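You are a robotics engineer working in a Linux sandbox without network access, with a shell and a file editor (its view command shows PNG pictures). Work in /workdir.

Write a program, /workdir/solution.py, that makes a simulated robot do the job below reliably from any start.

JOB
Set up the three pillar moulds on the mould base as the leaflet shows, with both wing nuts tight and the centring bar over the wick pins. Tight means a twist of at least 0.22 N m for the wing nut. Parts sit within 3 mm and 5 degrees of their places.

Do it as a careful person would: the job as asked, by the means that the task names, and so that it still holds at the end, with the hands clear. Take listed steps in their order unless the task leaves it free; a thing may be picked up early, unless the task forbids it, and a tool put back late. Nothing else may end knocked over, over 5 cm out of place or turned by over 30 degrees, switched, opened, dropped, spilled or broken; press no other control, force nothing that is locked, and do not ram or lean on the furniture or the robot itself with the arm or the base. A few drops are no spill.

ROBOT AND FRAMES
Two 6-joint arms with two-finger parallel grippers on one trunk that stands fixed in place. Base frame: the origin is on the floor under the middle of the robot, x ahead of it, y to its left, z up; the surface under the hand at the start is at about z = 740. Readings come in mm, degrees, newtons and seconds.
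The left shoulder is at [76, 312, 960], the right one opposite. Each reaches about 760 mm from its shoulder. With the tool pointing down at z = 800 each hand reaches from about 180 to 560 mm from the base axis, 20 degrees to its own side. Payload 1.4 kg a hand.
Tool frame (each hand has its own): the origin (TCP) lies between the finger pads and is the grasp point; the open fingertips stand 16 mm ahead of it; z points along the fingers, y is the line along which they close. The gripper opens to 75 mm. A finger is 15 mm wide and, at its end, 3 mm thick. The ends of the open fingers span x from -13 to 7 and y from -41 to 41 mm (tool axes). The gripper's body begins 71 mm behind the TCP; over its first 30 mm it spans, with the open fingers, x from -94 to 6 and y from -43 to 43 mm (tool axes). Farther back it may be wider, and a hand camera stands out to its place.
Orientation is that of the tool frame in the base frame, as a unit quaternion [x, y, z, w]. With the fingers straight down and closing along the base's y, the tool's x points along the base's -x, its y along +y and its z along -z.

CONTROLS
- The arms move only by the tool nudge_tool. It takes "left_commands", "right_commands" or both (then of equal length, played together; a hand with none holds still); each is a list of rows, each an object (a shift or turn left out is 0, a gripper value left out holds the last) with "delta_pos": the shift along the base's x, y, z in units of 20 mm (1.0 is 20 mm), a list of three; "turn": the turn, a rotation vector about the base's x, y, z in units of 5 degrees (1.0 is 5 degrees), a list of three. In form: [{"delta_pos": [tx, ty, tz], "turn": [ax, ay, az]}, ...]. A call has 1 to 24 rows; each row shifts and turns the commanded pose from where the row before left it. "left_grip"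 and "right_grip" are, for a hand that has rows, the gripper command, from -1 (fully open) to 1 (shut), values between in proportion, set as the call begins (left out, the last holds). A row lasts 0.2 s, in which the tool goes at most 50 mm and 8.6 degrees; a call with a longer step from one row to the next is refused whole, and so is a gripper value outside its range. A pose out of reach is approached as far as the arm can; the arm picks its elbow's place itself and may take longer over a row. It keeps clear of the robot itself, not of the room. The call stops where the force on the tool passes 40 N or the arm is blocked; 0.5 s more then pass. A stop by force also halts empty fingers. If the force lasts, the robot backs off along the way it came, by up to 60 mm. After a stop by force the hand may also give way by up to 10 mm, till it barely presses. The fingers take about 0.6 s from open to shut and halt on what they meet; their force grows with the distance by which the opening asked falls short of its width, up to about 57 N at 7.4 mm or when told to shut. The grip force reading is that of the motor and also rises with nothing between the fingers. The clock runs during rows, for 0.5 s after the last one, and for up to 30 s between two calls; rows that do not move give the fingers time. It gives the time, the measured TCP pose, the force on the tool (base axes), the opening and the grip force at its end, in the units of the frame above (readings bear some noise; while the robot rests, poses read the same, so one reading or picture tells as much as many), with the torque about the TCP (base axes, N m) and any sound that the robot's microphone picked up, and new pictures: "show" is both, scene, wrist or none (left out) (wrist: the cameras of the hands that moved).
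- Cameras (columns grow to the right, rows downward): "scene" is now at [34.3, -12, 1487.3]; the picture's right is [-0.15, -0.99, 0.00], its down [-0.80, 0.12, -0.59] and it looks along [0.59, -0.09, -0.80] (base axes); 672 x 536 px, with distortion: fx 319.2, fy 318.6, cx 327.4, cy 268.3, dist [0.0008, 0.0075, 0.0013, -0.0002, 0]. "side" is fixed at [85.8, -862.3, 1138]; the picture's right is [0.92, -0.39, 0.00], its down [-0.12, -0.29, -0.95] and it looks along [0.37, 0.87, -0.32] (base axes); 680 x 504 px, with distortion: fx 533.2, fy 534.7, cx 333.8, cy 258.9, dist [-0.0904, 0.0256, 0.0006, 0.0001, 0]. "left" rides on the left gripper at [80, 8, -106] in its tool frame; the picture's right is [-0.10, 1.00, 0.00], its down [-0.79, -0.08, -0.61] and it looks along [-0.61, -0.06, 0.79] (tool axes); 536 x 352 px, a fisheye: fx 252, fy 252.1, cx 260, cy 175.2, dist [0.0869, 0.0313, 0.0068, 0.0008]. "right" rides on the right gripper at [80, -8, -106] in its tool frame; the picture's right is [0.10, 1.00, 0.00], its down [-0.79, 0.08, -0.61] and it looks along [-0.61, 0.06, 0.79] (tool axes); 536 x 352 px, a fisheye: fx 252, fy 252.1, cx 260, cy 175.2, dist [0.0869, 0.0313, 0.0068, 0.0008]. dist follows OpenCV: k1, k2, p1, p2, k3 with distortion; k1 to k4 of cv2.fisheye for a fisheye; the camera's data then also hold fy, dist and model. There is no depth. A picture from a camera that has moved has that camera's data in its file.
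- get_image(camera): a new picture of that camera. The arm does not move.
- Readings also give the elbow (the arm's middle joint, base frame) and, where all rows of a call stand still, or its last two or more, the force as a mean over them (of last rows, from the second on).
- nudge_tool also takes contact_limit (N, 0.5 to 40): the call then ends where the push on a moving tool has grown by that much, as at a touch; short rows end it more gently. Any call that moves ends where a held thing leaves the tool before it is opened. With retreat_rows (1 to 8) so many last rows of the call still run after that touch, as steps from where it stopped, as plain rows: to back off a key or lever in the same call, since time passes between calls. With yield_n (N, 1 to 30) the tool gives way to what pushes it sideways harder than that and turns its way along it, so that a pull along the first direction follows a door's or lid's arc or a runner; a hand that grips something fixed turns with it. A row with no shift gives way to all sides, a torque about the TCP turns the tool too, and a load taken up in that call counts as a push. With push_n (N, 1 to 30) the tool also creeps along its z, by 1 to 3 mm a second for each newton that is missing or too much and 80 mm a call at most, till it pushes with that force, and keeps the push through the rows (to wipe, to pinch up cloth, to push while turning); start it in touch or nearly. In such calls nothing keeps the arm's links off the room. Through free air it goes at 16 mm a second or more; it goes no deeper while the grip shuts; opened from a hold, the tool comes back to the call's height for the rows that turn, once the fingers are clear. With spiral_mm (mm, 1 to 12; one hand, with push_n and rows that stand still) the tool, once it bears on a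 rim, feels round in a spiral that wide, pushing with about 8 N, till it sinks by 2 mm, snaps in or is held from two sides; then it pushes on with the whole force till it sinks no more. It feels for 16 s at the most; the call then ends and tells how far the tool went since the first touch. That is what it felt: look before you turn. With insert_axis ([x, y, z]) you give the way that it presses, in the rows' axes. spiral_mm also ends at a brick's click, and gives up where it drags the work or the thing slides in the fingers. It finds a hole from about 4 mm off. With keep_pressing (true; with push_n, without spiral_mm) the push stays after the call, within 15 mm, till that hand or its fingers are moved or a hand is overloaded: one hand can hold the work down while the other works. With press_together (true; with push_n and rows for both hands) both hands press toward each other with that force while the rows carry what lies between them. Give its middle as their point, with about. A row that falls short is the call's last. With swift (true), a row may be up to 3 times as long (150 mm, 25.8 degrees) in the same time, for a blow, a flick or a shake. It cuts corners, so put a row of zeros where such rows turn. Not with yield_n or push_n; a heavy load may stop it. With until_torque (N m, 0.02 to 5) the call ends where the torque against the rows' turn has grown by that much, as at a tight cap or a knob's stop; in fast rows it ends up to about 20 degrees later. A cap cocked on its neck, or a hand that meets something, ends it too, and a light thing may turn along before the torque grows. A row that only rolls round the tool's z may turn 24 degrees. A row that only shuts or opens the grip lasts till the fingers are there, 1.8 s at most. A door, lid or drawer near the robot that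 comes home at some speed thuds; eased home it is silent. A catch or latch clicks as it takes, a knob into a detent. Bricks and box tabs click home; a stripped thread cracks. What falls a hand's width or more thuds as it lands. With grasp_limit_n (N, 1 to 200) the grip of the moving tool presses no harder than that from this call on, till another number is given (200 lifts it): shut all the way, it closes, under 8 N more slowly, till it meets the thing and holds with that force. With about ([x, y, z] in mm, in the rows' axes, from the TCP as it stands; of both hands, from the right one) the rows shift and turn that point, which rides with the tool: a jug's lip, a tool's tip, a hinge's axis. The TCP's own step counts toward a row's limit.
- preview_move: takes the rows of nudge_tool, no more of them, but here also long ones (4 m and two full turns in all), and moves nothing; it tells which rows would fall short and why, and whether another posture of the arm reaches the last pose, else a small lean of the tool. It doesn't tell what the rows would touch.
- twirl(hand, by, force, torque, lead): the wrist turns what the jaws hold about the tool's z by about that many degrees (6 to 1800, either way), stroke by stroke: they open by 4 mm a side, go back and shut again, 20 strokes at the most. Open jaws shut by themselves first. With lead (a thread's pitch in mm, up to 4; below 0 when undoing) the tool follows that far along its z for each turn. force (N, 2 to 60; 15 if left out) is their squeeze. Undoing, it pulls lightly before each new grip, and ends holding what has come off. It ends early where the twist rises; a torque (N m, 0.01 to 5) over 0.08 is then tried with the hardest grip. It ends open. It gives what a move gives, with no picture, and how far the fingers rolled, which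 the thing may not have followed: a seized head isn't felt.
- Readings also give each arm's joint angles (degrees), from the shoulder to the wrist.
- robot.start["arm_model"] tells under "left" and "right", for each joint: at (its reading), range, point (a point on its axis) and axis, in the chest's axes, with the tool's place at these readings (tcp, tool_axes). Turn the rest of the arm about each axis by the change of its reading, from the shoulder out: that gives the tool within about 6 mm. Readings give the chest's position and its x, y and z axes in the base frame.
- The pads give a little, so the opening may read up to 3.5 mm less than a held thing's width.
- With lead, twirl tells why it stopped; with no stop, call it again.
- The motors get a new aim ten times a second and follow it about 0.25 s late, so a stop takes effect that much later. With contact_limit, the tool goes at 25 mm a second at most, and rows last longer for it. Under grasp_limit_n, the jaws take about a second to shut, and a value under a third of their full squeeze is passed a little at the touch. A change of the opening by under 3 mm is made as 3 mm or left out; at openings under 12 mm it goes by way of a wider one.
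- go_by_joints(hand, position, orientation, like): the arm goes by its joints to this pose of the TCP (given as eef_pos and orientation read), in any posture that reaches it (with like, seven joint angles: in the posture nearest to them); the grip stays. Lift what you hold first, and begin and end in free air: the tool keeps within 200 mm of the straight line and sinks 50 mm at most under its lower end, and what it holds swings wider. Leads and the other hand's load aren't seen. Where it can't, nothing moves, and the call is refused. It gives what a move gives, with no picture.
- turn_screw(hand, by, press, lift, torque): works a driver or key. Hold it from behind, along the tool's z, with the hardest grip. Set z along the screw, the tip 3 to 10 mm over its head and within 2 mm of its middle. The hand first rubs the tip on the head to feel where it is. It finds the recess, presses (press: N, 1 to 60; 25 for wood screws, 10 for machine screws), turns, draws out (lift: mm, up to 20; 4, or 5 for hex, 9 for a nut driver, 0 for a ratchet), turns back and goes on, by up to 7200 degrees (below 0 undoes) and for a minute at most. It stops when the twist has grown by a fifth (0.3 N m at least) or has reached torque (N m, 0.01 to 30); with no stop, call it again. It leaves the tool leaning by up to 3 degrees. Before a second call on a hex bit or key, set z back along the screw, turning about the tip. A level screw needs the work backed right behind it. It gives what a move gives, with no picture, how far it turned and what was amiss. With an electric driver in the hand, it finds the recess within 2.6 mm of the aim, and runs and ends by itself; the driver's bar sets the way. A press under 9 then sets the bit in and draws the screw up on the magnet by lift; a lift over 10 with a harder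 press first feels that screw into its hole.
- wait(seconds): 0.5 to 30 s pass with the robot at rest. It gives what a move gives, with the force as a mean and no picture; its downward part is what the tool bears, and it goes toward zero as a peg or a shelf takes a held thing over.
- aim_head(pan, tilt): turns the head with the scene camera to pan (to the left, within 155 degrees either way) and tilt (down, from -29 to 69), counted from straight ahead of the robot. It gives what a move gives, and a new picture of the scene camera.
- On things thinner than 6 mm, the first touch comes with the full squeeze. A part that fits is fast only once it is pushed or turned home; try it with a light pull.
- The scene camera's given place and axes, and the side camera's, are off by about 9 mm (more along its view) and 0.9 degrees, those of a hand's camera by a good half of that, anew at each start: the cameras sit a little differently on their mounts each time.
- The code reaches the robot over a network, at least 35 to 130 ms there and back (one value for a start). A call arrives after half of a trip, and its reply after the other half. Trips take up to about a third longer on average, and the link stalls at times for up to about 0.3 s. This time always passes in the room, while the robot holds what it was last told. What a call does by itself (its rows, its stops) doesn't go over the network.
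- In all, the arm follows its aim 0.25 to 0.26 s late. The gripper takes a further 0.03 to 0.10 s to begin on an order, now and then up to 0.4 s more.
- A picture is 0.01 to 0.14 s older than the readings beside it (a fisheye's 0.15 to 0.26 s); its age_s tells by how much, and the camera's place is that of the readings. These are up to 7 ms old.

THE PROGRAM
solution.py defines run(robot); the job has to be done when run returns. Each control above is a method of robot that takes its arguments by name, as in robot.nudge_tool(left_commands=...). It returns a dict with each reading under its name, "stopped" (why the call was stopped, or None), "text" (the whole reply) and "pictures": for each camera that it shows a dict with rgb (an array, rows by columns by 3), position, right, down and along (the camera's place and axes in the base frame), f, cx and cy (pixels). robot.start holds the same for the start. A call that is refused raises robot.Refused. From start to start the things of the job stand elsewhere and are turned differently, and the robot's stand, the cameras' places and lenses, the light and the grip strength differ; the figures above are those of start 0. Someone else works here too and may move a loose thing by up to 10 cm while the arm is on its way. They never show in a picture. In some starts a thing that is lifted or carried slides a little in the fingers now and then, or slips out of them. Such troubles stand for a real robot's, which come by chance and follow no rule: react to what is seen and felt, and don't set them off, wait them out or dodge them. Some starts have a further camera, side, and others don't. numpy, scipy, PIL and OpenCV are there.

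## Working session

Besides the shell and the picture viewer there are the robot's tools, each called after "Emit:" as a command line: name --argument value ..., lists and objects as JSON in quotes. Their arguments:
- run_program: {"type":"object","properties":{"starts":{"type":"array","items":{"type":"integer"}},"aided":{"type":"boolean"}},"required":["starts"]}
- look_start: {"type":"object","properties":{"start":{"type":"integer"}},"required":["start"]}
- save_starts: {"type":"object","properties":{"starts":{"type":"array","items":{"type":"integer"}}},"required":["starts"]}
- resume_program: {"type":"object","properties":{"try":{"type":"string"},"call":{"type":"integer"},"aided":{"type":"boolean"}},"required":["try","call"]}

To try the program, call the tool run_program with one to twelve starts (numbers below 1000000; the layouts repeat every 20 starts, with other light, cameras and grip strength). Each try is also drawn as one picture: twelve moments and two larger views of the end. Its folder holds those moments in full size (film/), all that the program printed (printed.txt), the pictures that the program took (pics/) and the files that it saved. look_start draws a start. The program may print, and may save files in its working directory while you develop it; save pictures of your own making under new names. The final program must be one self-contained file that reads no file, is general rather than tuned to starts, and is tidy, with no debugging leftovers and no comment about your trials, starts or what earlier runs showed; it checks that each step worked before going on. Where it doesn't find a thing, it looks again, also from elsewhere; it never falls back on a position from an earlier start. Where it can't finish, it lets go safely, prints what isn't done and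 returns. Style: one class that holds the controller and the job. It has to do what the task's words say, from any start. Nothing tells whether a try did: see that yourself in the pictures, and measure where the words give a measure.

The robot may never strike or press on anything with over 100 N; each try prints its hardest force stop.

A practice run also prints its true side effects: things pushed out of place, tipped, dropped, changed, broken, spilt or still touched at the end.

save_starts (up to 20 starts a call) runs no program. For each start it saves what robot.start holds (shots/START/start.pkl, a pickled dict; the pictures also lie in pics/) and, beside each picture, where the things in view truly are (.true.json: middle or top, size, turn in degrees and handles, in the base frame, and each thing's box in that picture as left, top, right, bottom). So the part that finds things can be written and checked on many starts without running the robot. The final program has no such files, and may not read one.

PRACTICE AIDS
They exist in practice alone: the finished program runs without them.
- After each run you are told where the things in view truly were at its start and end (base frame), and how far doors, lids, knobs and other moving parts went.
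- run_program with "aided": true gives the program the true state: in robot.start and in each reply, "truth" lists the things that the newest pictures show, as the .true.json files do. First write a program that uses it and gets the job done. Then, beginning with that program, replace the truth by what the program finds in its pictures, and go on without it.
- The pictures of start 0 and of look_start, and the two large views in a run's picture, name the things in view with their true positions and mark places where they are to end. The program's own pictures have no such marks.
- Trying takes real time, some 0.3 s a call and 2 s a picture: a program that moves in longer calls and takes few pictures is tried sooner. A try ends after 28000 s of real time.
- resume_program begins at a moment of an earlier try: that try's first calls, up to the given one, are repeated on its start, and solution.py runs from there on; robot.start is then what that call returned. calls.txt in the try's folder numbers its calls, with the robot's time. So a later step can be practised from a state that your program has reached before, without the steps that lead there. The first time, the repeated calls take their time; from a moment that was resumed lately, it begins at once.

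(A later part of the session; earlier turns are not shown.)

```bash
cd /workdir; cat src/kin.py src/shapes.py src/seek.py
```

```text
from vis import *
#--
JOINTS = [0, 1, 3, 4, 5, 6]
STIFFNESS = np.radians([80, 80, 80, 10, 10, 10]) * 1000
SAG = np.array([0, .03, .03, .3, .75, .5])


def reading(reply, side):
    return frame(reply[side + '_eef_pos'], Rotation.from_quat(reply[side + '_orientation']).as_matrix())


def make_arm(start, side):
    model = start['arm_model'][side]
    chest = frame(start['chest position'], np.array(start['chest axes']).T)
    arm = Bag(side=side, at=np.array(model['at'])[JOINTS], limits=np.array(model['range'])[JOINTS],
              points=put(chest, model['point'])[JOINTS], axes=unit(model['axis'])[JOINTS] @ chest[:3, :3].T,
              home=chest @ frame(model['tcp'], Rotation.from_matrix(np.array(model['tool_axes']).T).as_matrix()))
    arm.wrist = arm.points[5] + arm.axes[5] * ((arm.points[4] - arm.points[5]) @ arm.axes[5])
    return arm


def links(arm, q):
    """How far each of the six links has moved from its place in the arm's model; q may be an array of postures."""
    q = np.asarray(q, float)
    out = np.zeros((6,) + q.shape[:-1] + (4, 4))
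    out[..., 3, 3] = 1
    for i, (point, axis) in enumerate(zip(arm.points, arm.axes)):
        R = spin(axis, q[..., i] - arm.at[i])
        out[i, ..., :3, :3], out[i, ..., :3, 3] = R, point - R @ point
        if i:
            out[i] = out[i - 1] @ out[i]
    return out


def forward(arm, q):
    return links(arm, q)[5] @ arm.home


def inverse(arm, T):
    """The elbow-up joint angles for one or many tool poses; the elbow is straight where the arm is too short."""
    up, pitch, _, _, swing, roll = arm.axes
    foot, shoulder, elbow, forearm = arm.points[:4]

    def apply(R, v):
        return (R @ v[..., None])[..., 0]
    G = T @ inv(arm.home)
    wrist = G[..., :3, :3] @ arm.wrist + G[..., :3, 3] - foot
    outward = np.cross(up, pitch) * np.sign(np.cross(up, pitch) @ (arm.wrist - foot))
    q1 = angle(up, outward, wrist)
    R = spin(up, -q1) @ G[..., :3, :3]
    lean = angle(pitch, roll, R @ roll)
    R = spin(pitch, -lean) @ R
    q5 = angle(swing, roll, R @ roll)
    q6 = angle(roll, swing, spin(swing, -q5) @ R @ swing)
    span = apply(spin(up, -q1), wrist) + foot - spin(pitch, lean) @ (arm.wrist - forearm) - shoulder
    upper, lower = elbow - shoulder, forearm - elbow
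    a, b = np.linalg.norm(upper), np.linalg.norm(lower)
    cos = ((span * span).sum(-1) - a * a - b * b) / (2 * a * b)
    bend = angle(pitch, upper, lower)
    q3 = np.sign(bend) * np.degrees(np.arccos(np.clip(cos, -1, 1))) - bend
    q2 = angle(pitch, upper + spin(pitch, q3) @ lower, span)
    middle = arm.limits.mean(1)
    return middle + wrap(arm.at + np.stack([q1, q2, q3, lean - q2 - q3, q5, q6], -1) - middle)


def gravity(arm, q):
    """The torque (N m) of the arm's own weight at each joint."""
    L = links(arm, q)
    p = arm.points
    masses = [(1, .6, (p[1] + p[2]) / 2), (1, .7, p[2]), (2, .5, (p[2] + p[3]) / 2), (2, .4, p[3]), (3, .4, p[4]),
              (4, .4, p[5]), (5, .7, put(arm.home, [-35, 0, -85]))]
    torque = np.zeros(np.shape(q))
    for i in range(1, 6):
        lever = sum(kg * (L[k] @ [*at, 1] - L[i] @ [*p[i], 1]) for k, kg, at in masses if k >= i)[..., :3]
        torque[..., i] = (np.cross(lever, -.0098 * Z) * (L[i][..., :3, :3] @ arm.axes[i])).sum(-1)
    return torque


def strain(arm, q, point, force):
    """How far the joints' aims must lie beyond the joints for the arm to push on a point with a force."""
    L = links(arm, q)
    levers = point - np.einsum('nij,nj->ni', L[:, :3], np.c_[arm.points, np.ones(6)])
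    return (np.cross(levers, force) * np.einsum('nij,nj->ni', L[:, :3, :3], arm.axes)).sum(1) / STIFFNESS


def set_errors(arm, errors):
    """Take on the errors of the camera's mount, the joints' zeros, their sag and the arm's foot."""
    mount, arm.offset, sag, foot = errors
    arm.mount = arm.given @ frame(mount[:3], turn(mount[3:]))
    arm.sag = SAG + sag
    arm.foot = arm.stand = frame(arm.points[0] + foot[:3], turn(foot[3:] - .9 * Y)) @ frame(-arm.points[0])


def carried(arm, q, play=0):
    """Where the tool truly is at these joint readings."""
    return arm.foot @ forward(arm, q + play + arm.offset + arm.sag * gravity(arm, q))


def joints(arm, T):
    """The joint readings at which the tool truly is at these poses."""
    q = inverse(arm, inv(arm.foot) @ T)
    return q - arm.offset - arm.sag * gravity(arm, q)


def between(A, B, step=30., degrees=6.):
    """Poses on the straight way from A to B, without A."""
    d = gap(B, A)
    n = int(max(np.linalg.norm(d[:3]) / step, np.linalg.norm(d[3:]) / degrees)) + 1
    return np.array([moved(A, d * (i + 1) / n) for i in range(n)])


def pointing(azimuth, tilt=0., roll=0.):
    """Tool axes that point down, leaning toward the azimuth by tilt and rolled about the tool's own z."""
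    return spin(Z, azimuth) @ spin(Y, 180 - np.asarray(tilt, float)) @ spin(Z, roll)


def room(arm, q):
    """How many degrees the postures keep from the joints' limits and from a stretched elbow."""
    limits = arm.limits + [[0, 0], [0, 0], [26, -18], [0, 0], [15, -15], [0, 0]]
    return np.minimum(q - limits[:, 0], limits[:, 1] - q).min(-1)


@lru_cache
def hand_balls(opening):
    """Balls (x, y, z, radius) in the tool frame that fill the hand, the more amply the farther from its tips."""
    balls = []
    for z in (14.5, 11, 7, 2, -4, -11, -19, -28, -38, -48):
        r = np.interp(z, [-48, -36, -11, 16], [12.5, 9, 3.8, 1.4])
        back = np.interp(z, [-45, -38, -24, 0, 16], [-97, -70, -42, -21, -7.6])
        for x in np.linspace(back + r, 6.5 - r, int((6.5 - back) / max(1.8 * r, 4)) + 1):
            balls += [(x, side * (opening / 2 + r), z, r) for side in (-1, 1)]
    balls += [(x, y, -60, 15) for x in (-82, -58, -33, -8) for y in (-32, -11, 11, 32)]
    balls += [(x, y, -84, 15) for x in (-82, -45, -8) for y in (-30, 0, 30)]
    balls += [(-44, 0, z, 32) for z in (-110, -140, -170)] + [(85, 0, -117, 26), (50, 0, -120, 14), (15, 0, -120, 16)]
    balls = np.array(balls, float)
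    balls[:, 3] += .03 * (14.5 - balls[:, 2])
    return balls


def distance(thing, P):
    """Signed distance of points from a thing's blocks (middle, half sizes, whether round about z)."""
    Q = put(inv(thing.T), P)
    least = np.full(Q.shape[:-1], 1e3)
    for block in thing.blocks:
        d = abs(Q - block[:3])
        if block[6]:
            d[..., 0], d[..., 1] = np.hypot(d[..., 0], d[..., 1]), -1e3
        d -= block[3:6]
        least = np.minimum(least, np.linalg.norm(np.maximum(d, 0), axis=-1) + np.minimum(d.max(-1), 0))
    return least
from kin import *
#--
TABLE, BOARD = 740., 749.
SIZES = {'large': (60, 28.5), 'medium': (0, 24.5), 'small': (-60, 20.5)}
POST, DECK, FLOOR, SHOULDER, STUD = 106., 20., 18.5, 101.8, 116.
SEAL_FLOOR, PIN_FOOT, PITCH = 22.5, 5., 1.25
ROUND = frames(np.zeros(3), spin(Z, np.arange(0, 360, 15)))


def block(xs, ys, zs):
    return [np.mean(xs), np.mean(ys), np.mean(zs), np.ptp(xs) / 2, np.ptp(ys) / 2, np.ptp(zs) / 2, 0]


def drum(r, z0, z1, x=0.):
    return [x, 0, (z0 + z1) / 2, r, r, (z1 - z0) / 2, 1]


def make_thing(kind, shape, blocks, **more):
    return Bag(**{'kind': kind, 'name': kind, 'shape': shape, 'blocks': np.array(blocks, float), 'T': None,
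                  'grasps': [], 'seated': False, 'phantoms': [], 'footprint': None, 'sure': .6, 'push': 4, 'shake': 3, 'leans': [0], 'give': [1.2, .3, 1.2, .7, 1.5, .7], **more})


def grasp(at, tilt, width, yaw=0., pad=(-2, 0, 5), cost=0.):
    """A way to hold a part: the pads' point lies at a point of the part, the tool leans about its closing line."""
    R = pointing(yaw, tilt)
    return Bag(T=frame(at - R @ pad, R), pad=np.array(pad, float), width=width, touch=False, cost=cost + ((tilt - 8) / 25) ** 2)


def tip_grasp(at, tilt, width, yaw=0., cost=0., middle=False):
    """A grasp with the very tips, whose lowest corner comes down to the point's height."""
    x = np.interp(tilt, [-40, 0, 40], [-7, -2.5, 3] if middle else [-6.5, -1, 5.5])
    lift = max((6.5 - x) * np.sin(np.radians(tilt)), (-7.6 - x) * np.sin(np.radians(tilt)))
    return grasp(at + Z * lift, tilt, width, yaw, (x, 0, 16), cost)


def corners(part):
    return np.concatenate([s.points for s in part.shape if s.sign > 0])


def middle_of(part, T):
    return put(T, Z * np.ptp(corners(part)[:, 2]) / 2)


def resting(part, lean):
    """The pose of a part that rests on the origin, leaning by so much about its x."""
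    T = frame(R=turn(X * lean))
    points = put(T, corners(part))
    return frame(-np.r_[(points.min(0) + points.max(0))[:2] / 2, points[:, 2].min()]) @ T


def screwed(axis, degrees):
    """The motions of a nut that is screwed down by these angles on an upright stud through a point."""
    degrees = np.asarray(degrees, float)
    R = spin(Z, -degrees)
    return frames(axis - R @ axis - np.multiply.outer(degrees / 360 * PITCH, Z), R)


def make_base():
    shape = [box((-120, 120), (-41.8, 41.8), (0, DECK))]
    blocks = [block((-120, 120), (-42, 42), (0, DECK))]
    for x, r in SIZES.values():
        shape += [rod(r + 1.1, 16.75, DECK, x, sign=-1, style=None), rod(r + 1.1, 18.74, 18.75, x, sign=0, style='line'),
                  rod(2.3, 6, 16.75, x, sign=-1, style='top')]
    for x in (-POST, POST):
        shape += [rod(8.75, DECK, SHOULDER, x), rod(3.8, SHOULDER, 113.5, x)]
        blocks += [drum(9, DECK, SHOULDER, x), drum(4, SHOULDER, STUD, x)]
    return make_thing('base', shape, blocks, looks=[(0, 14, 'grey', range(0, 180, 4))])


def make_board(name, *ledges):
    sides = [((-130, 130), (-110, 110), (0, 9)), *ledges]
    return make_thing('board', [box(*s, pitch=6) for s in sides], [block(*s) for s in sides], name=name,
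                      looks=[(0, 5, 'wood', range(-15, 16, 3))])


def make_leaflet():
    sheet = solid([(x + t, y, z) for x, z in ((0, 0), (147, 258)) for t in (0, 2) for y in (-210, 210)], pitch=8, style='limb')
    steps = [block((z * .57 - 10, 200), (-215, 215), (z, z + 30)) for z in range(0, 260, 30)]
    return make_thing('leaflet', [sheet], steps, footprint=[(x, y) for x in (0, 60) for y in (-212, 212)],
                      looks=[(0, -4, 'grey', range(-24, 25, 3))])


def make_tray():
    return make_thing('tray', [box((-152, 152), (-104, 104), (0, 48), pitch=8)], [block((-160, 160), (-112, 112), (0, 58))],
                      footprint=ring(1, 0)[:, :2] * [130, 90], looks=[(0, 30, 'red', [0])], sure=.45)


def make_seal(size):
    x, r = SIZES[size]
    shape = [rod(r, 0, 13, tint='red'), rod(2.4, 0, 4, sign=-1, style=None), rod(r - 3.2, 4, 13, sign=-1, style=None)]
    grasps = [tip_grasp(np.array([0, side * (r - 1.6), 6.]), tilt, 3, middle=True) for side in (-1, 1) for tilt in (-24, -12, 0, 12, 24, 36, 46)]
    return make_thing('seal', shape, [drum(r, 0, 13)], name=size + ' seal', home=frame([x, 0, FLOOR]), same=ROUND,
                      grasps=grasps, rise=7, mouth=1.5, force=20, give=[2.5, .4, 1.2, 2, 2, .5], looks=[(0, 13, 'red', [0])])


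def make_pin(size):
    shape = [rod(2, 0, 126)]
    grasps = [grasp(Z * z, tilt, 4, cost=(z - 70) / 8) for tilt in range(6, 67, 10) for z in (70, 85, 100)]
    grasps += [grasp(Z * 120, tilt, 4, pad=(-2, 0, 10), cost=20) for tilt in range(0, 61, 15)]
    return make_thing('pin', shape, [drum(2, 0, 126)], name=size + ' wick pin', home=frame([SIZES[size][0], 0, PIN_FOOT]),
                      same=ROUND, grasps=grasps, rise=31, mouth=17.5, force=200, push=22, leans=[0, 90],
                      looks=[(90, 2, 'grey', range(0, 180, 3))])


def make_tube(size):
    x, r = SIZES[size]
    shape = [rod(r - 4, 0, 80, style='limb'), rod(r - 5.5, 0, 80, sign=-1)]
    same = np.r_[ROUND, ROUND @ frame(Z * 80, turn(X * 180))]
    return make_thing('tube', shape, [drum(r - 4, 0, 77)], name=size + ' tube', home=frame([x, 0, SEAL_FLOOR]), same=same,
                      grasps=[grasp(Z * 67, tilt, 2 * r - 8) for tilt in range(-48, 85, 12)], rise=122, mouth=9, force=15, shake=5, leans=[0, 90],
                      looks=[(0, 84, 'shade', [0]), (90, r - 6, 'grey', range(0, 180, 10)), (50, 35, 'grey', range(0, 360, 20))])


def make_plate():
    shape = [box((-118, 118), (-28, 28), (0, 6), tint='blue')]
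    shape += [rod(r - 6.5, 0, 6, x, sign=-1, tint='blue') for x, r in SIZES.values()]
    shape += [rod(4.5, 0, 6, x, sign=-1, tint='blue') for x in (-POST, POST)]
    grasps = [tip_grasp(np.array([x, 0, -4.]), tilt, 56, yaw, cost=12 + (x / 25) ** 2)
              for x in (-25, 0, 25) for tilt in (-15, 0, 15, 30) for yaw in (0, 180)]
    grasps += [tip_grasp(np.array([27.85, 0, 0]), tilt, 23, yaw, middle=True) for tilt in (-12, 0, 12, 24) for yaw in (90, 270)]
    return make_thing('plate', shape, [block((-118, 118), (-28, 28), (0, 6))], name='clamp plate',
                      home=frame(Z * SHOULDER), same=np.eye(4)[None], grasps=grasps, rise=42, mouth=14, force=40, shake=5,
                      looks=[(0, 18, 'blue', range(0, 180, 3))])


def make_bar():
    shape = [box((-76, 76), (-8, 8), (0, 12), pitch=2)]
    for x, _ in SIZES.values():
        shape += [rod(2.4, 9.4, 12, x, r1=4.5, sign=-1, style='top'), rod(2.4, 0, 9.4, x, sign=-1, style=None)]
    grasps = [tip_grasp(np.array([x, 0, 2.5]), tilt, 16, cost=(x / 40) ** 2) for x in (-30, 0, 30) for tilt in (-15, 0, 15, 30, 42)]
    return make_thing('bar', shape, [block((-76, 76), (-8, 8), (0, 12))], name='centring bar',
                      home=frame(Z * (SHOULDER + 6)), same=ROUND[::12], grasps=grasps, rise=36, mouth=29, force=20,
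                      looks=[(0, z, 'wood', range(0, 180, 3)) for z in (10, 24)])


def make_nut(x):
    wing = [(7.5, 0), (14.8, 5.1), (19.7, 12), (19.1, 18.8), (13, 20), (8, 17.5), (5.4, 9.6)]
    shape = [solid(np.r_[ring(7.5, 0, n=24), ring(6.1, 10, n=24)], tint='brass', pitch=1.5)]
    shape += [solid([(side * a, y, z) for a, z in wing for y in (-1.4, 1.4)], tint='brass', pitch=1.5) for side in (-1, 1)]
    grasps = [tip_grasp(Z * 7., tilt, 39, 90) for tilt in (-12, 0, 15, 27, 38, 48)]
    for side in (-1, 1):
        rest = frame(R=turn(X * 116 * side))
        for tilt in (-35, -30, -15, 0, 15, 30, 42, 47):
            g = tip_grasp(put(rest, Z * 15) - 3 * Z, tilt, 39, 90)
            g.T, g.touch, g.cost = inv(rest) @ g.T, True, g.cost / 3
            grasps.append(g)
    return make_thing('nut', shape, [drum(7.5, 0, 10), block((-19.7, 19.7), (-1.5, 1.5), (3, 20))],
                      name='wing nut', home=frame([x, 0, STUD]), same=ROUND[::12], grasps=grasps, rise=12, mouth=1, force=25, tight=False, leans=[0, 116],
                      footprint=ring(12, 0)[:, :2], sure=.35, looks=[(0, 8, 'gold', [0])])
from shapes import *
#--
CELL = 2.
GROUND = np.dstack(np.meshgrid(np.arange(150, 900, CELL), np.arange(-820, 640, CELL)))


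def colour_cast(pic):
    """The camera's colour cast, judged by the table top, which is the greenest wide thing in sight."""
    v = make_view(pic)
    uv = pixel(v, np.insert(GROUND[::5, ::5].reshape(-1, 2), 2, TABLE, axis=1))
    colours = sample(cv2.blur(v.rgb.astype(np.float32), (5, 5)), uv[((uv > 3) & (uv < v.size - 4)).all(1)])
    colours = colours[(colours.max(1) > 70) & (colours.max(1) < 245)]
    colours /= colours.sum(1, keepdims=True)
    order = np.argsort(colours[:, 1] - colours[:, 0])
    return np.median(colours[order[len(order) * 7 // 10:]], 0) / [.322, .347, .331]


def chart(views, z, tint):
    """The views laid on the level z and merged into one map of a tint and of the edges' direction."""
    P = np.insert(GROUND, 2, z, axis=2)
    total, weights = 0, .05
    for v in views:
        uv = pixel(v, P)
        sight = v.T[:3, 3] - P
        weight = sample(np.pad(v.free[2:-2, 2:-2], 2), uv) * np.clip(400 * sight[..., 2] / (sight * sight).sum(2), 0, 1) ** 2
        total = total + np.dstack([sample(v.tints[tint].clip(0, 1), uv), grain(sample(v.lab, uv))]) * weight[..., None]
        weights = weights + weight[..., None]
    field = (total / weights).astype(np.float32)
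    if tint in ('red', 'gold'):
        field[..., 1:] *= np.minimum(2 * cv2.dilate(field[..., 0], np.ones((9, 9))), 1)[..., None]
    return field


def matches(field, footprint, yaws, zone, count):
    """The places in a zone, with their turns, at which a footprint fits a chart best."""
    half = int(np.linalg.norm(footprint, axis=1).max() / CELL) + 8
    scores = []
    for yaw in yaws:
        mask = np.zeros((2 * half + 1,) * 2, np.uint8)
        corners = (footprint @ spin(Z, yaw)[:2, :2].T / CELL + half) * 16
        cv2.fillConvexPoly(mask, cv2.convexHull(corners.astype(np.int32)), 255, cv2.LINE_AA, 4)
        band = cv2.dilate(mask, cv2.getStructuringElement(cv2.MORPH_ELLIPSE, (13, 13))) - mask
        edges = grain(cv2.GaussianBlur(mask / 4., (0, 0), .8))
        kernel = np.dstack([mask / mask.sum() - .7 * band / band.sum(), edges * 2 / np.linalg.norm(edges, axis=2).sum()])
        scores.append(sum(cv2.filter2D(field[..., i], -1, kernel[..., i], borderType=cv2.BORDER_CONSTANT) for i in range(3)))
    best, turns = np.max(scores, 0), np.argmax(scores, 0)
    peaks = np.argwhere(zone & (best > .25) & (best == cv2.dilate(best, np.ones((11, 11)))))
    peaks = peaks[np.argsort(-best[tuple(peaks.T)])[:count]]
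    return [(best[i, j], frame([*GROUND[i, j], 0], spin(Z, yaws[turns[i, j]]))) for i, j in peaks]
```

```bash
cd /workdir; cat src/ctl.py
```

```text
from seek import *
#--
ERROR_SPREAD = np.array([[5, 5, 12, .8, .8, .8], [.7, .7, .7, 2.5, 2, 2.5], [.1, .04, .04, .25, .3, .3], [8, 8, 3, .5, .4, .1]])
PLAY = np.array([.1, 0, 0, 0, 0, .07])
FRICTION = np.array([.11, .3, .18, .22, .22, .19])
FOLDED = [-28, 123, 82, 90]
BACK, TALL = 45., BOARD + 80
FINGER = np.array([(6.5, 17.5, -36), (6.5, 7.05, -11), (6.5, 2.2, 16), (6.5, 0, 16), (-7.6, 0, 16), (-20.8, 0, 0), (-34.7, 0, -24)])
TIGHT = .45
Setback = RuntimeError


class Moulds:
    def __init__(self, robot):
        self.robot, self.now = robot, robot.start
        self.arms = self.left, self.right = [make_arm(robot.start, side) for side in ('left', 'right')]
        for arm in self.arms:
            arm.cast = colour_cast(robot.start['pictures'][arm.side])
            arm.view = make_view(robot.start['pictures'][arm.side], arm.cast)
            arm.given = inv(reading(self.now, arm.side)) @ arm.view.T
            arm.q = np.array(self.now[arm.side + '_joint angles'])[JOINTS]
            arm.play, arm.lead = np.zeros((2, 6))
            arm.opening, arm.held, arm.sights, arm.marks = 75., None, [], []
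            set_errors(arm, np.zeros((4, 6)))
        self.chance = np.random.default_rng(0)
        self.errors, self.floor, self.changed = np.zeros(60), TABLE, True
        self.base, self.plate, self.bar = make_base(), make_plate(), make_bar()
        self.boards = [make_board('seal board', ((80, 106), (-95, 95), (9, 31))),
                       make_board('clamp board', *[((x - 3.8, x + 3.8), (-106, 2), (9, 18)) for x in (-60.4, 60.4)])]
        self.seals, self.pins, self.tubes = ([make(size) for size in SIZES] for make in (make_seal, make_pin, make_tube))
        self.nuts = [make_nut(x) for x in (-POST, POST)]
        self.parts = [*self.seals, *self.pins, *self.tubes, self.plate, *self.nuts, self.bar]
        self.landmarks = [self.base, *self.boards]
        self.furniture = [make_leaflet(), make_tray()]
        self.shelf = make_thing('shelf', None, [block((-900, -60), (350, 1200), (0, 800))])
        self.trunk = make_thing('trunk', None, [block((-200, 150), (-500, 500), (800, 890))], T=frame())
        self.things = [*self.landmarks, *self.parts, *self.furniture, self.shelf, self.trunk]

    # Moving

    def call(self, name, **arguments):
        self.now = getattr(self.robot, name)(**arguments)
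        for arm in self.arms:
            q = np.array(self.now[arm.side + '_joint angles'])[JOINTS]
            arm.q, arm.play = q, np.clip(arm.play + arm.q - q, -PLAY, PLAY)
        return self.now['stopped']

    def pose(self, arm):
        """Where the tool truly is."""
        return carried(arm, arm.q, arm.play) @ inv(forward(arm, arm.q)) @ reading(self.now, arm.side)

    def steer(self, arm, postures, rest=2, **options):
        """Move the arm's aim through the postures; gives why it was stopped, if it was."""
        aims = [forward(arm, joints(arm, self.pose(arm)) + arm.lead)]
        for q in postures:
            aims += list(between(aims[-1], forward(arm, q), 49, 8.5))
        steps = [gap(B, A) for A, B in zip(aims, aims[1:])] + [np.zeros(6)] * rest
        arm.lead = np.zeros(6)
        for first in range(0, len(steps), 24):
            rows = [{'delta_pos': (d[:3] / 20).tolist(), 'turn': (d[3:] / 5).tolist()} for d in steps[first:first + 24]]
            stopped = self.call('nudge_tool', **{arm.side + '_commands': rows}, **options)
            if arm.held and self.now[arm.side + '_opening'] < max(arm.held.width - 3, 1):
                arm.held.part.T, arm.held = None, None
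                raise Setback('it slipped out of the fingers')
            if stopped:
                return stopped
        arm.lead = postures[-1] - joints(arm, self.pose(arm))

    def follow(self, arm, path, rest=2, touch=False, **options):
        """Lead the tool from where it is through the poses, allowing for the lag that friction gives each joint."""
        q = joints(arm, np.r_[[self.pose(arm)], path])
        lags = [np.clip(arm.lead, -FRICTION, FRICTION)]
        for step in np.diff(q, axis=0):
            lags.append(np.clip(lags[-1] + 3 * step, -FRICTION, FRICTION))
        stopped = self.steer(arm, (q + lags - lags[0] + arm.lead)[1:], rest, **options)
        if not touch:
            arm.lead = np.clip(arm.lead, -FRICTION, FRICTION)
            if stopped and not options:
                raise Setback(stopped)
        return stopped

    def bear(self, arm, T, point, force, shake=0., drift=0.):
        """Aim at a pose so that the arm pushes there with a force, circling sideways so that nothing jams."""
        q = joints(arm, T)
        start, end = joints(arm, self.pose(arm)) + arm.lead, q + drift + strain(arm, q, put(T, point), force)
        way = np.array([(start + end) / 2, end])
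        if shake:
            radius = np.array([.5, 1, 1, 1, 1, 1, 1, .8, .6, .3, 0])[:, None] * shake
            a = np.radians(np.arange(len(radius)) * 60)
            circle = joints(arm, frames(T[:3, 3] + radius * np.c_[np.cos(a), np.sin(a), 0 * a], T[:3, :3])) - q
            way = np.r_[way[:1], end + circle]
        return self.steer(arm, way, 1)

    def relax(self, arm):
        """Take the load off the arm where it stands."""
        self.bear(arm, self.pose(arm), np.zeros(3), np.zeros(3))

    def line(self, arm, T, step=8., **options):
        return self.follow(arm, between(self.pose(arm), T, step, step / 2), **options)

    def settle(self, arm, T, within=1., tries=4, point=(0, 0, 0)):
        """Go to a pose near by, and make up for the joints' softness till the tool's point is there."""
        for _ in range(tries):
            at = self.pose(arm)
            if np.linalg.norm((put(T, point) - put(at, point)) * [1, 1, .5]) < within and np.linalg.norm(gap(T, at)[3:]) < 1:
                break
            self.line(arm, T)

    def grip(self, arm, opening, force=200):
        arm.opening = float(round(opening))
        self.call('nudge_tool', **{arm.side + '_commands': [{}], arm.side + '_grip': 1 - arm.opening / 37.5}, grasp_limit_n=force)
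        return self.now[arm.side + '_opening']

    def clearance(self, arm, poses, opening=None, skip=None, touch=False, floor=TABLE):
        """The least distance of the hand, and of what it holds, from the things around, for each pose."""
        balls = hand_balls(arm.opening if opening is None else opening)
        if touch:
            balls = balls - np.outer(np.interp(balls[:, 2], [-15, 5], [0, 4]), [0, 0, 0, 1])
        if arm.held:
            skip = arm.held.part
            edges = put(arm.held.T, np.concatenate([s.edges[::5, :3] for s in skip.shape if s.sign > 0]))
            balls = np.r_[balls, np.insert(edges[::1 + len(edges) // 150], 3, 1, axis=1)]
        P = np.einsum('nij,mj->nmi', poses[:, :3, :3], balls[:, :3]) + poses[:, None, :3, 3]
        motor = [[*(arm.wrist + (arm.points[4] - arm.wrist) * k), 1] for k in (1, 1.7)]
        P = np.concatenate([P, (links(arm, inverse(arm, poses))[3] @ np.transpose(motor))[:, :3].swapaxes(1, 2)], 1)
        radius = np.r_[balls[:, 3], 40, 40]
        return np.minimum(self.least_gap(P, radius, skip), (P[..., 2] - radius).min(1) - np.maximum(floor, self.floor))

    def least_gap(self, P, radius, skip):
        """The least distance from the things for each row of balls."""
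        least = (P[..., 2] - TABLE - radius).min(1)
        middle = P.mean(1)
        size = np.linalg.norm(P - middle[:, None], axis=2).max(1)
        for thing in self.things:
            if thing.T is not None and thing is not skip:
                near = distance(thing, middle) < size + np.minimum(least, 60) + np.max(radius)
                if near.any():
                    least[near] = np.minimum(least[near], (distance(thing, P[near]) - radius).min(1))
        return least

    def raised(self, arm, T, rise):
        """The posture with the tool that much higher, drawn toward the shoulder as far as its reach needs."""
        inward = unit((arm.points[0] - T[:3, 3]) * [1, 1, 0])
        q = joints(arm, frames(T[:3, 3] + Z * rise + np.outer(np.arange(0, 200, 10), inward), T[:3, :3]))
        fine = np.flatnonzero(room(arm, q) > min(2, room(arm, joints(arm, T)) - .1))
        return q[fine[0]] if len(fine) else joints(arm, T)

    def travel(self, arm, T, margin=20.):
        """Go to a pose by the lowest way that keeps clear of the things."""
        best, ends = None, (self.pose(arm), T)
        for height in (0, 830, 870, 910, 950, 990, 1030, 1070):
            stations = [joints(arm, ends[0]), *(self.raised(arm, E, max(0, height - E[2, 3])) for E in ends), joints(arm, T)]
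            q = np.concatenate([np.linspace(a, b, 41) for a, b in zip(stations, stations[1:])])
            path = carried(arm, q)
            effort = np.maximum(np.linalg.norm(np.diff(path[:, :3, 3], axis=0), axis=1) / 38,
                                np.linalg.norm(turn_of(path[1:, :3, :3] @ path[:-1, :3, :3].swapaxes(1, 2)), axis=1) / 7)
            effort = np.r_[0, effort.cumsum()] + 1e-9 * np.arange(len(q))

            def sampled(n):
                return carried(arm, np.transpose([np.interp(np.linspace(0, effort[-1], n), effort, j) for j in q.T]))
            path = sampled(int(effort[-1] * 3) + 3)
            away = path[:, None, :3, 3] - path[[0, -1], :3, 3]
            free = self.clearance(arm, path, floor=np.where(np.linalg.norm(away[..., :2], axis=2).min(1) > 80, TALL - 15, TABLE))
            away = np.linalg.norm(away, axis=2) * .3
            spare = (free - np.minimum(margin, (free[[0, -1]] + away - 1).min(1))).min()
            if best is None or spare > best[0]:
                best = spare, sampled(int(effort[-1]) + 2)[1:]
            if spare >= 0:
                break
        return self.follow(arm, best[1], rest=3)

    def park(self, arm):
        self.travel(arm, carried(arm, np.array([0 if arm is self.left else -60, *FOLDED, 0.])))

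    def make_way(self, arm):
        """Get the other arm out of this one's way."""
        other = self.left if arm is self.right else self.right
        if abs(other.q[1:5] - FOLDED).max() > 10:
            self.park(other)
        return arm

    def nearest(self, point):
        return self.make_way(min(self.arms, key=lambda arm: np.linalg.norm(arm.points[0] - point)))

    def fold(self, arm):
        """Draw the hand in toward its shoulder, so that it swings clear of the furniture at the side."""
        self.follow(arm, carried(arm, np.linspace(arm.q, [arm.q[0], *FOLDED, arm.q[5]], 7)[1:]), rest=0)

    # Seeing

    def around(self, thing, T, skip=()):
        """The shapes and poses of the things that may hide a part of this one at T."""
        return [(t.shape, t.T) for t in self.things if t is not thing and t.T is not None and t.shape
                and all(t is not s for s in skip) and distance(t, T[None, :3, 3])[0] < 150]

    def refit(self, thing, views, reach, doubt, slack=.01, mates=()):
        """Find a thing near its pose; mates are things that are fixed to it."""
        others, mates = self.around(thing, thing.T, mates), [(t.shape, inv(thing.T) @ t.T) for t in mates]
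        T = slide(views, thing.shape, thing.T, reach, others, mates)
        return max((fit(views, thing.shape, start, doubt, others, prior=thing.T, slack=slack, mates=mates) for start in (T, thing.T)),
                   key=lambda f: f.score - .004 * ((gap(f.T, thing.T) / doubt) ** 2).sum())

    def blind(self, arm):
        """The part of the hand's picture that the hand itself may fill."""
        hand = np.zeros(arm.view.size[::-1], np.uint8)
        finger = np.r_[FINGER, [(-70, 0, -40), (6.5, 0, -71), (6.5, 32, -60)]] + Y * self.now[arm.side + '_opening'] / 2
        body = [(x, y, z) for x in (-94, 10) for y in (-75, 0, 75) for z in (-58, -110)]
        for points in (finger, finger * [1, -1, 1], body):
            cv2.fillConvexPoly(hand, cv2.convexHull(lens(arm.view, put(inv(arm.mount), points)).astype(np.int32)), 1)
        return cv2.dilate(hand, np.ones((9, 9)))

    def snap(self, arm):
        v = make_view(self.robot.get_image(camera=arm.side)['pictures'][arm.side], arm.cast)
        v.T = self.pose(arm) @ arm.mount
        if arm.held:
            arm.held.part.T = self.pose(arm) @ arm.held.T
        v.free = 1 - cv2.dilate(cv2.morphologyEx(self.blind(arm) & v.dark, cv2.MORPH_OPEN, np.ones((3, 3))), np.ones((7, 7)))
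        return v

    def look(self, arm, at):
        """A picture of a place; the base or the board next to it shows where the hand is, better than the joints do."""
        arm.foot = arm.stand
        v = self.snap(arm)
        mark = min(self.landmarks, key=lambda t: distance(t, at[None])[0])
        mates = [p for p in [*self.seals, self.plate] if p.seated and mark is self.base]
        found = self.refit(mark, [v], 9, [2, 2, 2, .4, .4, .4], mates=mates)
        v.anchored = found.score > .45
        if v.anchored:
            arm.foot = mark.T @ inv(found.T) @ arm.foot
        v.T = self.pose(arm) @ arm.mount
        return v

    def vantages(self, arm, target, ranges, margin):
        """Tool poses that look at a point, the most upright first."""
        azimuth = angle(Z, X, target - arm.points[0])
        side, tilt, roll, stand = spread((-75, -50, -25, 0, 25, 50, 75), (0, 15, 30, 45, 60), range(-135, 136, 45), ranges)
        R = pointing(azimuth + side, tilt, roll)
        poses = frames(target - R[:, :, 2] * stand[:, None], R)[np.argsort(tilt + abs(roll) + abs(side), kind='stable')]
        poses = poses[(room(arm, joints(arm, poses)) > 6) & (poses[:, :3, :3] @ arm.mount[:3, 3] @ Z > 20)]
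        return poses[self.clearance(arm, poses) > margin]

    def outlooks(self, arm, middle, count):
        """High tool poses that together show all the table around a point from several sides."""
        poses = np.concatenate([self.vantages(arm, middle + 90 * d, (230, 290), 40) for d in ring(1, 0, n=4)])
        eyes = poses @ arm.mount
        x, y = spread(*[np.arange(-240, 241, 40)] * 2)
        ground = np.c_[x, y, 0 * x] + middle
        C = np.einsum('nmi,nij->nmj', ground - eyes[:, None, :3, 3], eyes[:, :3, :3])
        worth = sample(np.pad(1 - self.blind(arm)[1:-1, 1:-1], 1), lens(arm.view, C)) * np.minimum(
            350 * (eyes[:, 2, 3:] - TABLE) / (C * C).sum(2), 1)
        need, chosen = np.exp(-(x * x + y * y) / 300 ** 2), []
        for _ in range(count):
            chosen.append((worth @ need).argmax())
            need *= 1 - .6 * worth[chosen[-1]]
            worth *= np.minimum(np.linalg.norm(eyes[:, :3, 3] - eyes[chosen[-1], :3, 3], axis=1, keepdims=True) / 120, 1)
        return poses[sorted(chosen, key=lambda i: joints(arm, poses[i])[5])]

    def adjust(self, guesses):
        """Fit the arms' errors and the landmarks' places to all sights of them and of the fingers."""
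        def misses(x):
            places = x[48:].reshape(3, 4)
            for mark, guess, d in zip(self.landmarks, guesses, places):
                mark.T = moved(guess, np.r_[d[:3], 0, 0, d[3]])
            shared = places.mean(0) * [1, 1, 0, 0]
            out = [shared / 20, ((places - shared) / [10, 10, .3, 4]).ravel()]
            for arm, errors in zip(self.arms, x[:48].reshape(2, 4, 6)):
                set_errors(arm, errors)
                out.append((errors / ERROR_SPREAD).ravel())
                if arm.sights:
                    tools = carried(arm, np.array([s.q for s in arm.sights]), np.array([s.play for s in arm.sights]))
                    out += [s.weight @ gap(T @ s.rest @ arm.mount @ s.T, s.mark.T) for s, T in zip(arm.sights, tools)]
                out += [((lens(m.view, put(inv(arm.mount), m.P)) - m.uv) * m.normal).sum(1) * m.weight for m in arm.marks]
            return np.concatenate(out)
        self.errors = least_squares(misses, self.errors, loss='soft_l1', f_scale=2, max_nfev=6).x
        return misses(self.errors)

    def sight(self, arm, s, reach):
        """Note where a shot shows its landmark, and which way round the base fits it better."""
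        v, shape = s.view, s.mark.shape
        v.T = carried(arm, s.q, s.play) @ s.rest @ arm.mount
        T = slide([v], shape, s.mark.T, reach, turns=(-4, 0, 4))
        starts = [slide([v], shape, frame((T - v.T)[:3, 3] * nearer) @ T, 9, turns=(-2, 0, 2)) for nearer in (-.06, -.03, .03)]

        def best(starts):
            return max((fit([v], shape, T, [20] * 3 + [5] * 3, reaches=(6, 5, 3, 2, 2)) for T in starts), key=lambda f: f.score)
        found, s.reversed = best([s.mark.T, T, *starts]), 0.
        if s.mark is self.base:
            other = best([found.T @ ROUND[12]])
            other.T, s.reversed = other.T @ ROUND[12], other.score - found.score
            found = other if s.reversed > 0 else found
        if found.score > .5 and found.seen > 500:
            doubt = 4 * np.linalg.inv(found.info) + np.diag([.4, .4, .4, .12, .12, .15]) ** 2
            s.T, s.weight = inv(v.T) @ found.T, np.linalg.cholesky(np.linalg.inv(doubt)).T
            arm.sights.append(s)

    def mark_fingers(self, arm, v, opening, reach):
        """Where the view shows the edges of the fingers."""
        corners = FINGER + Y * (opening / 2 + .5)
        P, along = np.concatenate([
            [np.linspace(a, b, 2 * n + 1)[1::2], np.tile(unit(b - a), (n, 1))]
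            for i, n in ((0, 14), (1, 10), (2, 3), (4, 9), (5, 10)) for a, b in (corners[i:i + 2], corners[i:i + 2] * [1, -1, 1])], 1)
        uv = lens(v, put(inv(arm.mount), P))
        normal = unit((lens(v, put(inv(arm.mount), P + along / 10)) - uv)[:, ::-1] * [1, -1])
        offset, weight = match(v, Bag(uv=uv, normal=normal, line=np.zeros(len(P), bool), channels=np.array([CHANNELS[None]])), reach)
        return Bag(view=v, P=P, uv=uv + normal * offset[:, None], normal=normal, weight=weight * 2 / reach)

    def round_trip(self, arm):
        """Tool poses that look at the base in postures as unlike each other as can be."""
        far = np.linalg.norm(self.base.T[:2, 3] - arm.points[0, :2]) > 600
        poses = self.vantages(arm, self.base.T[:3, 3] + 40 * Z, (130, 170, 220) if far else (100, 130, 170), 40)
        q = joints(arm, poses) * [2, .5, .5, 1, 1.5, .6]
        chosen = [0]
        while len(chosen) < min(10, len(q)):
            chosen.append(np.linalg.norm(q[:, None] - q[chosen], axis=2).min(1).argmax())
        return poses[[0] + sorted(chosen[1:], key=lambda i: q[i, 5])]

    def calibrate(self):
        """Look at the boards and the base from many postures, and learn how the arms and cameras truly sit."""
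        self.floor, guesses = TALL, [mark.T for mark in self.landmarks]
        rigid = [(thing, thing.T) for thing in (*self.furniture, *self.pins) if thing.T is not None]
        for arm, board in zip(self.arms, self.boards):
            shots = []
            for mark in board, self.base:
                for T in self.outlooks(arm, board.T[:3, 3], 5) if mark is board else self.round_trip(arm):
                    self.travel(arm, T, 35)
                    shots.append(Bag(view=self.snap(arm), mark=mark, q=arm.q, play=arm.play,
                                     rest=inv(forward(arm, arm.q)) @ reading(self.now, arm.side)))
                    self.sight(arm, shots[-1], 60 if len(arm.sights) < 2 else 36)
                    self.adjust(guesses)
                    for thing, first in rigid:
                        thing.T = frame(self.errors[48:].reshape(3, 4)[:, :3].mean(0)) @ first
            arm.sights = []
            for shot in shots:
                self.sight(arm, shot, 12)
            fingers = make_view({**self.robot.start['pictures'][arm.side],
                                 'rgb': np.percentile([s.view.rgb for s in shots], 75, axis=0).astype(np.uint8)})
            for reach in (10, 6, 4, 2, 2):
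                arm.marks = [self.mark_fingers(arm, fingers, 75, reach)]
                self.adjust(guesses)
            self.park(arm)
            if len(arm.sights) < 7:
                raise Setback(f'the {arm.side} camera does not make out the base and its board')
        if sum(s.reversed for arm in self.arms for s in arm.sights) > 0:
            self.base.T = self.base.T @ ROUND[12]
```

```bash
cd /workdir; cat src/find.py
```

```text
from ctl import *
#--
    # Finding

    def level_under(self, P):
        """The height of the table, board or base under the points."""
        z = np.full(len(P), TABLE)
        for mark in self.landmarks:
            if mark.T is not None:
                Q = put(inv(mark.T), P)
                for b in mark.blocks[mark.blocks[:, 6] == 0]:
                    z[(abs(Q[:, :2] - b[:2]) < b[3:5]).all(1)] = TABLE + b[2] + b[5]
        return z

    def laid(self, part, T):
        """The nearest pose in which the part rests flat, and whether it then lies wholly on one level."""
        if part.kind == 'pin' and abs(T[2, 2]) > .8:
            return frame([*T[:2, 3], BOARD + 2], T[:3, :3]), True
        if part.kind == 'tube' and T[2, 2] < -.7:
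            T = T @ part.same[-1]
        lean = min(part.leans, key=lambda a: abs(np.degrees(np.arccos(T[2, 2])) - a))
        way = np.cross(Z, T[:3, 2]) if lean else T[:3, 0]
        if lean and part.kind == 'nut':
            way = T[:3, 0] * np.sign(T[:3, 0] @ way)
        flat = frame(R=spin(Z, angle(Z, X, way))) @ resting(part, lean)
        flat = frame((middle_of(part, T) - middle_of(part, flat)) * [1, 1, 0]) @ flat
        levels = self.level_under(put(flat, np.concatenate([s.edges[:, :3] for s in part.shape])))
        return frame(Z * levels.max()) @ flat, np.ptp(levels) < 1

    def tumble(self, part, middle, views):
        """Find how a nut lies, by trying all ways against the spans of its silhouettes."""
        ways, sightings = unit(ring(1, 0, n=16))[:, :2].T, []
        for v in views:
            _, labels, _, centres = cv2.connectedComponentsWithStats((v.tints['brass'] > BRASSY).astype(np.uint8))
            scale = v.f[0] / np.linalg.norm(v.T[:3, 3] - middle)
            near = np.linalg.norm(centres - pixel(v, middle), axis=1) < 20 * scale
            uv = np.argwhere(np.isin(labels, 1 + np.flatnonzero(near[1:])))[:, ::-1]
            if len(uv) > 60 * scale ** 2:
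                sightings.append((v, (uv @ ways).max(0) + .5))
        if len(sightings) < 2:
            return Bag(T=frame(middle), score=0., seen=0.)
        across = [np.eye(3) - np.outer(*[ray(v, ways @ span / 8)] * 2) for v, span in sightings]
        middle = np.linalg.solve(sum(across) + np.eye(3) / 1e3, sum(a @ v.T[:3, 3] for a, (v, _) in zip(across, sightings)) + middle / 1e3)
        R = Rotation.random(4000, random_state=1).as_matrix()
        points = np.concatenate([s.points[::1 + len(s.points) // 20] for s in part.shape])
        centre = points[(points @ R[:, 0].T).argmax(0)].mean(0)
        points = (points - centre) @ R.swapaxes(1, 2) + middle
        misses = [(pixel(v, points) @ ways).max(1) - span for v, span in sightings]
        cost = sum(((m - m @ ways.T @ ways / 8) ** 2).mean(1) for m in misses)
        return max((fit(views, part.shape, frame(middle, R[i]) @ frame(-centre), [3, 3, 3, 15, 15, 15], reaches=(4, 3, 3, 2, 2), slack=.5)
                    for i in np.argsort(cost)[:8]), key=lambda f: f.score)

    def candidate(self, thing, T, views):
        """Fit a thing whose footprint has been seen at T."""
        if thing.kind == 'nut':
            return self.tumble(thing, T[:3, 3] + (BOARD + 4) * Z, views)
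        T = frame(TABLE * Z) @ T
        if not thing.grasps:
            f = fit(views, thing.shape, slide(views, thing.shape, T, 12), [20, 20, 10, 1, 1, 4], reaches=(6, 5, 3, 2, 2), prior=T)
            f.T = frame(at_height(views[0], pixel(views[0], f.T[:3, 3]), TABLE), spin(Z, angle(Z, X, f.T[:3, 0])))
            return f
        T[2, 3] += self.level_under(middle_of(thing, T)[None])[0] - TABLE + 9 * (thing.kind == 'plate')
        starts = [T, T @ ROUND[12]] if thing.kind == 'plate' else [T]
        others = self.around(thing, T)
        return max((fit(views, thing.shape, slide(views, thing.shape, S, 12, others, turns=(-8, 0, 8), level=True), [4, 4, 4, 6, 6, 6],
                        others, (4, 3, 3, 2, 2), slack=.7) for S in starts), key=lambda f: f.score)

    def search(self, things, views, zone):
        """Find things of one kind in a zone of the table, by their footprints first and then by their edges."""
        found, first = [], things[0]
        for known in self.things:
            if known.T is not None and known.kind != 'board' and first.grasps:
                zone = zone & (distance(known, np.insert(GROUND, 2, BOARD + 10, axis=2)) > 0)
        for k, (_, height, tint, _) in enumerate(first.looks):
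            field = chart(views, TABLE + 4 + height, tint)
            for thing in things[:1] if first.kind in ('nut', 'pin') else things:
                lean, _, _, yaws = thing.looks[k]
                rest = resting(thing, lean) if thing.footprint is None else frame()
                footprint = put(rest, corners(thing))[:, :2] if thing.footprint is None else np.array(thing.footprint, float)
                for likeness, T in matches(field, footprint, yaws, zone, len(things) + 5):
                    f = self.candidate(thing, T @ rest, views)
                    f.worth = f.score * min(1, f.seen / 60) + .15 * min(likeness, 1.4)
                    found += [(f, t) for t in things if t.name == thing.name or t.kind == 'pin']
        for f, thing in sorted(found, key=lambda pair: -pair[0].worth):
            taken = any(t.T is not None and distance(t, middle_of(thing, f.T)[None])[0] < (0 if t.kind == 'board' else 4)
                        for t in self.things if t.kind != 'board' or t.kind != thing.kind)
            phantom = any(np.linalg.norm(f.T[:3, 3] - p) < 12 for p in thing.phantoms)
            if thing.T is None and f.worth > thing.sure and not taken and not phantom:
                thing.T = f.T

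    def find_bench(self):
        """Find the base, the boards and what stands behind them with the head's camera."""
        x, y = np.moveaxis(GROUND, 2, 0)
        for pan, tilt in (-8, 58), (-25, 52), (12, 52), (-8, 45):
            self.call('aim_head', pan=pan, tilt=tilt)
            picture = self.now['pictures']['scene']
            views = [make_view(picture, colour_cast(picture))]
            if self.base.T is None:
                self.search([self.base], views, x < 700)
            if self.base.T is not None:
                ahead, left = self.base.T[:2, 3]
                for thing, zone in zip(self.boards + self.furniture, (y > left + 100, y < left - 100, x > ahead + 90, x > ahead + 90)):
                    if thing.T is None:
                        self.search([thing], views, zone)
            if all(t.T is not None for t in self.landmarks + self.furniture):
                break
        if any(t.T is None for t in self.landmarks):
            raise Setback('the base and the boards are not all in sight')
        self.shelf.T = frame(self.boards[0].T[:3, 3])
        self.rack_pins()

    def rack_pins(self):
        for pin, y in zip(self.pins, (-69.5, 0, 69.5)):
            if not pin.seated:
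                pin.T = self.boards[0].T @ frame([91.5, y, 11])

    def miss_moved(self, views, skip=None):
        """Forget the loose parts that the views should show and do not."""
        for part in self.parts:
            if part.T is not None and not part.seated and part is not skip:
                found = fit(views, part.shape, part.T, [4, 4, 3, 8, 8, 8], self.around(part, part.T), (6, 4, 3, 2, 2), slack=1)
                if found.seen > 200 and found.score < .25:
                    part.T, self.changed = None, True

    def survey(self, afresh):
        """Look over the table from above and find the loose parts; afresh, from new sides and trusting nothing."""
        self.floor, views = TALL, []
        middles = [mark.T[:3, 3] + afresh * self.chance.uniform(-70, 70, 3) * [1, 1, 0] for mark in self.boards + [self.base] * afresh]
        for part in self.parts:
            if afresh and not part.seated:
                part.T = None
        self.rack_pins()
        for middle in middles:
            arm = self.nearest(middle)
            for T in self.outlooks(arm, middle, 5):
                self.travel(arm, T, 35)
                views.append(self.look(arm, middle))
        leaflet = self.furniture[0]
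        if leaflet.T is not None:
            T = slide(views, leaflet.shape, leaflet.T, 24, turns=(-4, -2, 0, 2, 4), level=True)
            found = fit(views, leaflet.shape, T, [9, 9, .3, .2, .2, 3], reaches=(6, 4, 3, 2), slack=2)
            leaflet.T = found.T if found.score > .5 else leaflet.T
        self.miss_moved(views)
        zone = np.min([np.linalg.norm(GROUND - middle[:2], axis=2) for middle in middles], 0) < 350
        for kind in ('plate', 'seal', 'nut', 'tube', 'bar', 'pin'):
            lost = [p for p in self.parts if p.kind == kind and p.T is None]
            if lost:
                self.search(lost, views, zone)
        self.floor, self.changed = TABLE, False

    def locate(self, part):
        """Make sure that the part's place is known, and that of the others after a change."""
        for again in range(4):
            if part.T is None or self.changed:
                self.survey(again > 0)
            if part.T is None:
                part.phantoms = []
        if part.T is None:
            raise LookupError(f'the {part.name} is nowhere to be seen')

    def two_views(self, middle, skip=None):
        """Close views of a point from two sides."""
        arm = self.nearest(middle)
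        poses = self.vantages(arm, middle, (80, 110, 140), 20)
        if not len(poses):
            raise Setback('it lies out of reach')
        eyes = (poses @ arm.mount)[:, :3, 3]
        sights = unit(eyes - middle)
        cost = np.interp(self.least_gap(np.linspace(eyes, middle + 0 * eyes, 30, axis=1)[:, :-3], 0, skip), [0, 20], [2, 0])
        cost += np.arange(len(poses)) / len(poses) + np.linalg.norm(eyes - middle, axis=1) / 200 + self.chance.uniform(0, .2, len(poses))
        views = []
        for i in cost.argmin(), (cost + 5 * np.maximum(sights @ sights[cost.argmin()], .6)).argmin():
            self.travel(arm, poses[i])
            views.append(self.look(arm, middle))
        return views

    def inspect(self, part):
        """Look at a loose part from two sides and find how it lies."""
        first, middle = part.T, middle_of(part, part.T)
        views = self.two_views(middle, part)
        fits = [self.tumble(part, middle, views)] if part.kind == 'nut' else []
        for part.T in self.laid(part, first)[0], first:
            fits.append(self.refit(part, views, 12, [6, 6, 3, 8, 8, 8], .5))
        found = max(fits, key=lambda f: f.score)
        T, even = self.laid(part, found.T)
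        flat = fit(views, part.shape, T, [4, 4, .5, .4, .4, 6], self.around(part, T), (5, 4, 3, 2, 2), slack=.7)
        part.T = flat.T if flat.score > found.score - (.15 if even else .02) else found.T
        self.miss_moved(views, part)
        if max(flat.score, found.score) < .35:
            part.T, part.phantoms = None, [*part.phantoms, first[:3, 3]]
        if part.T is None or self.changed:
            raise Setback('things are not where they were')
```

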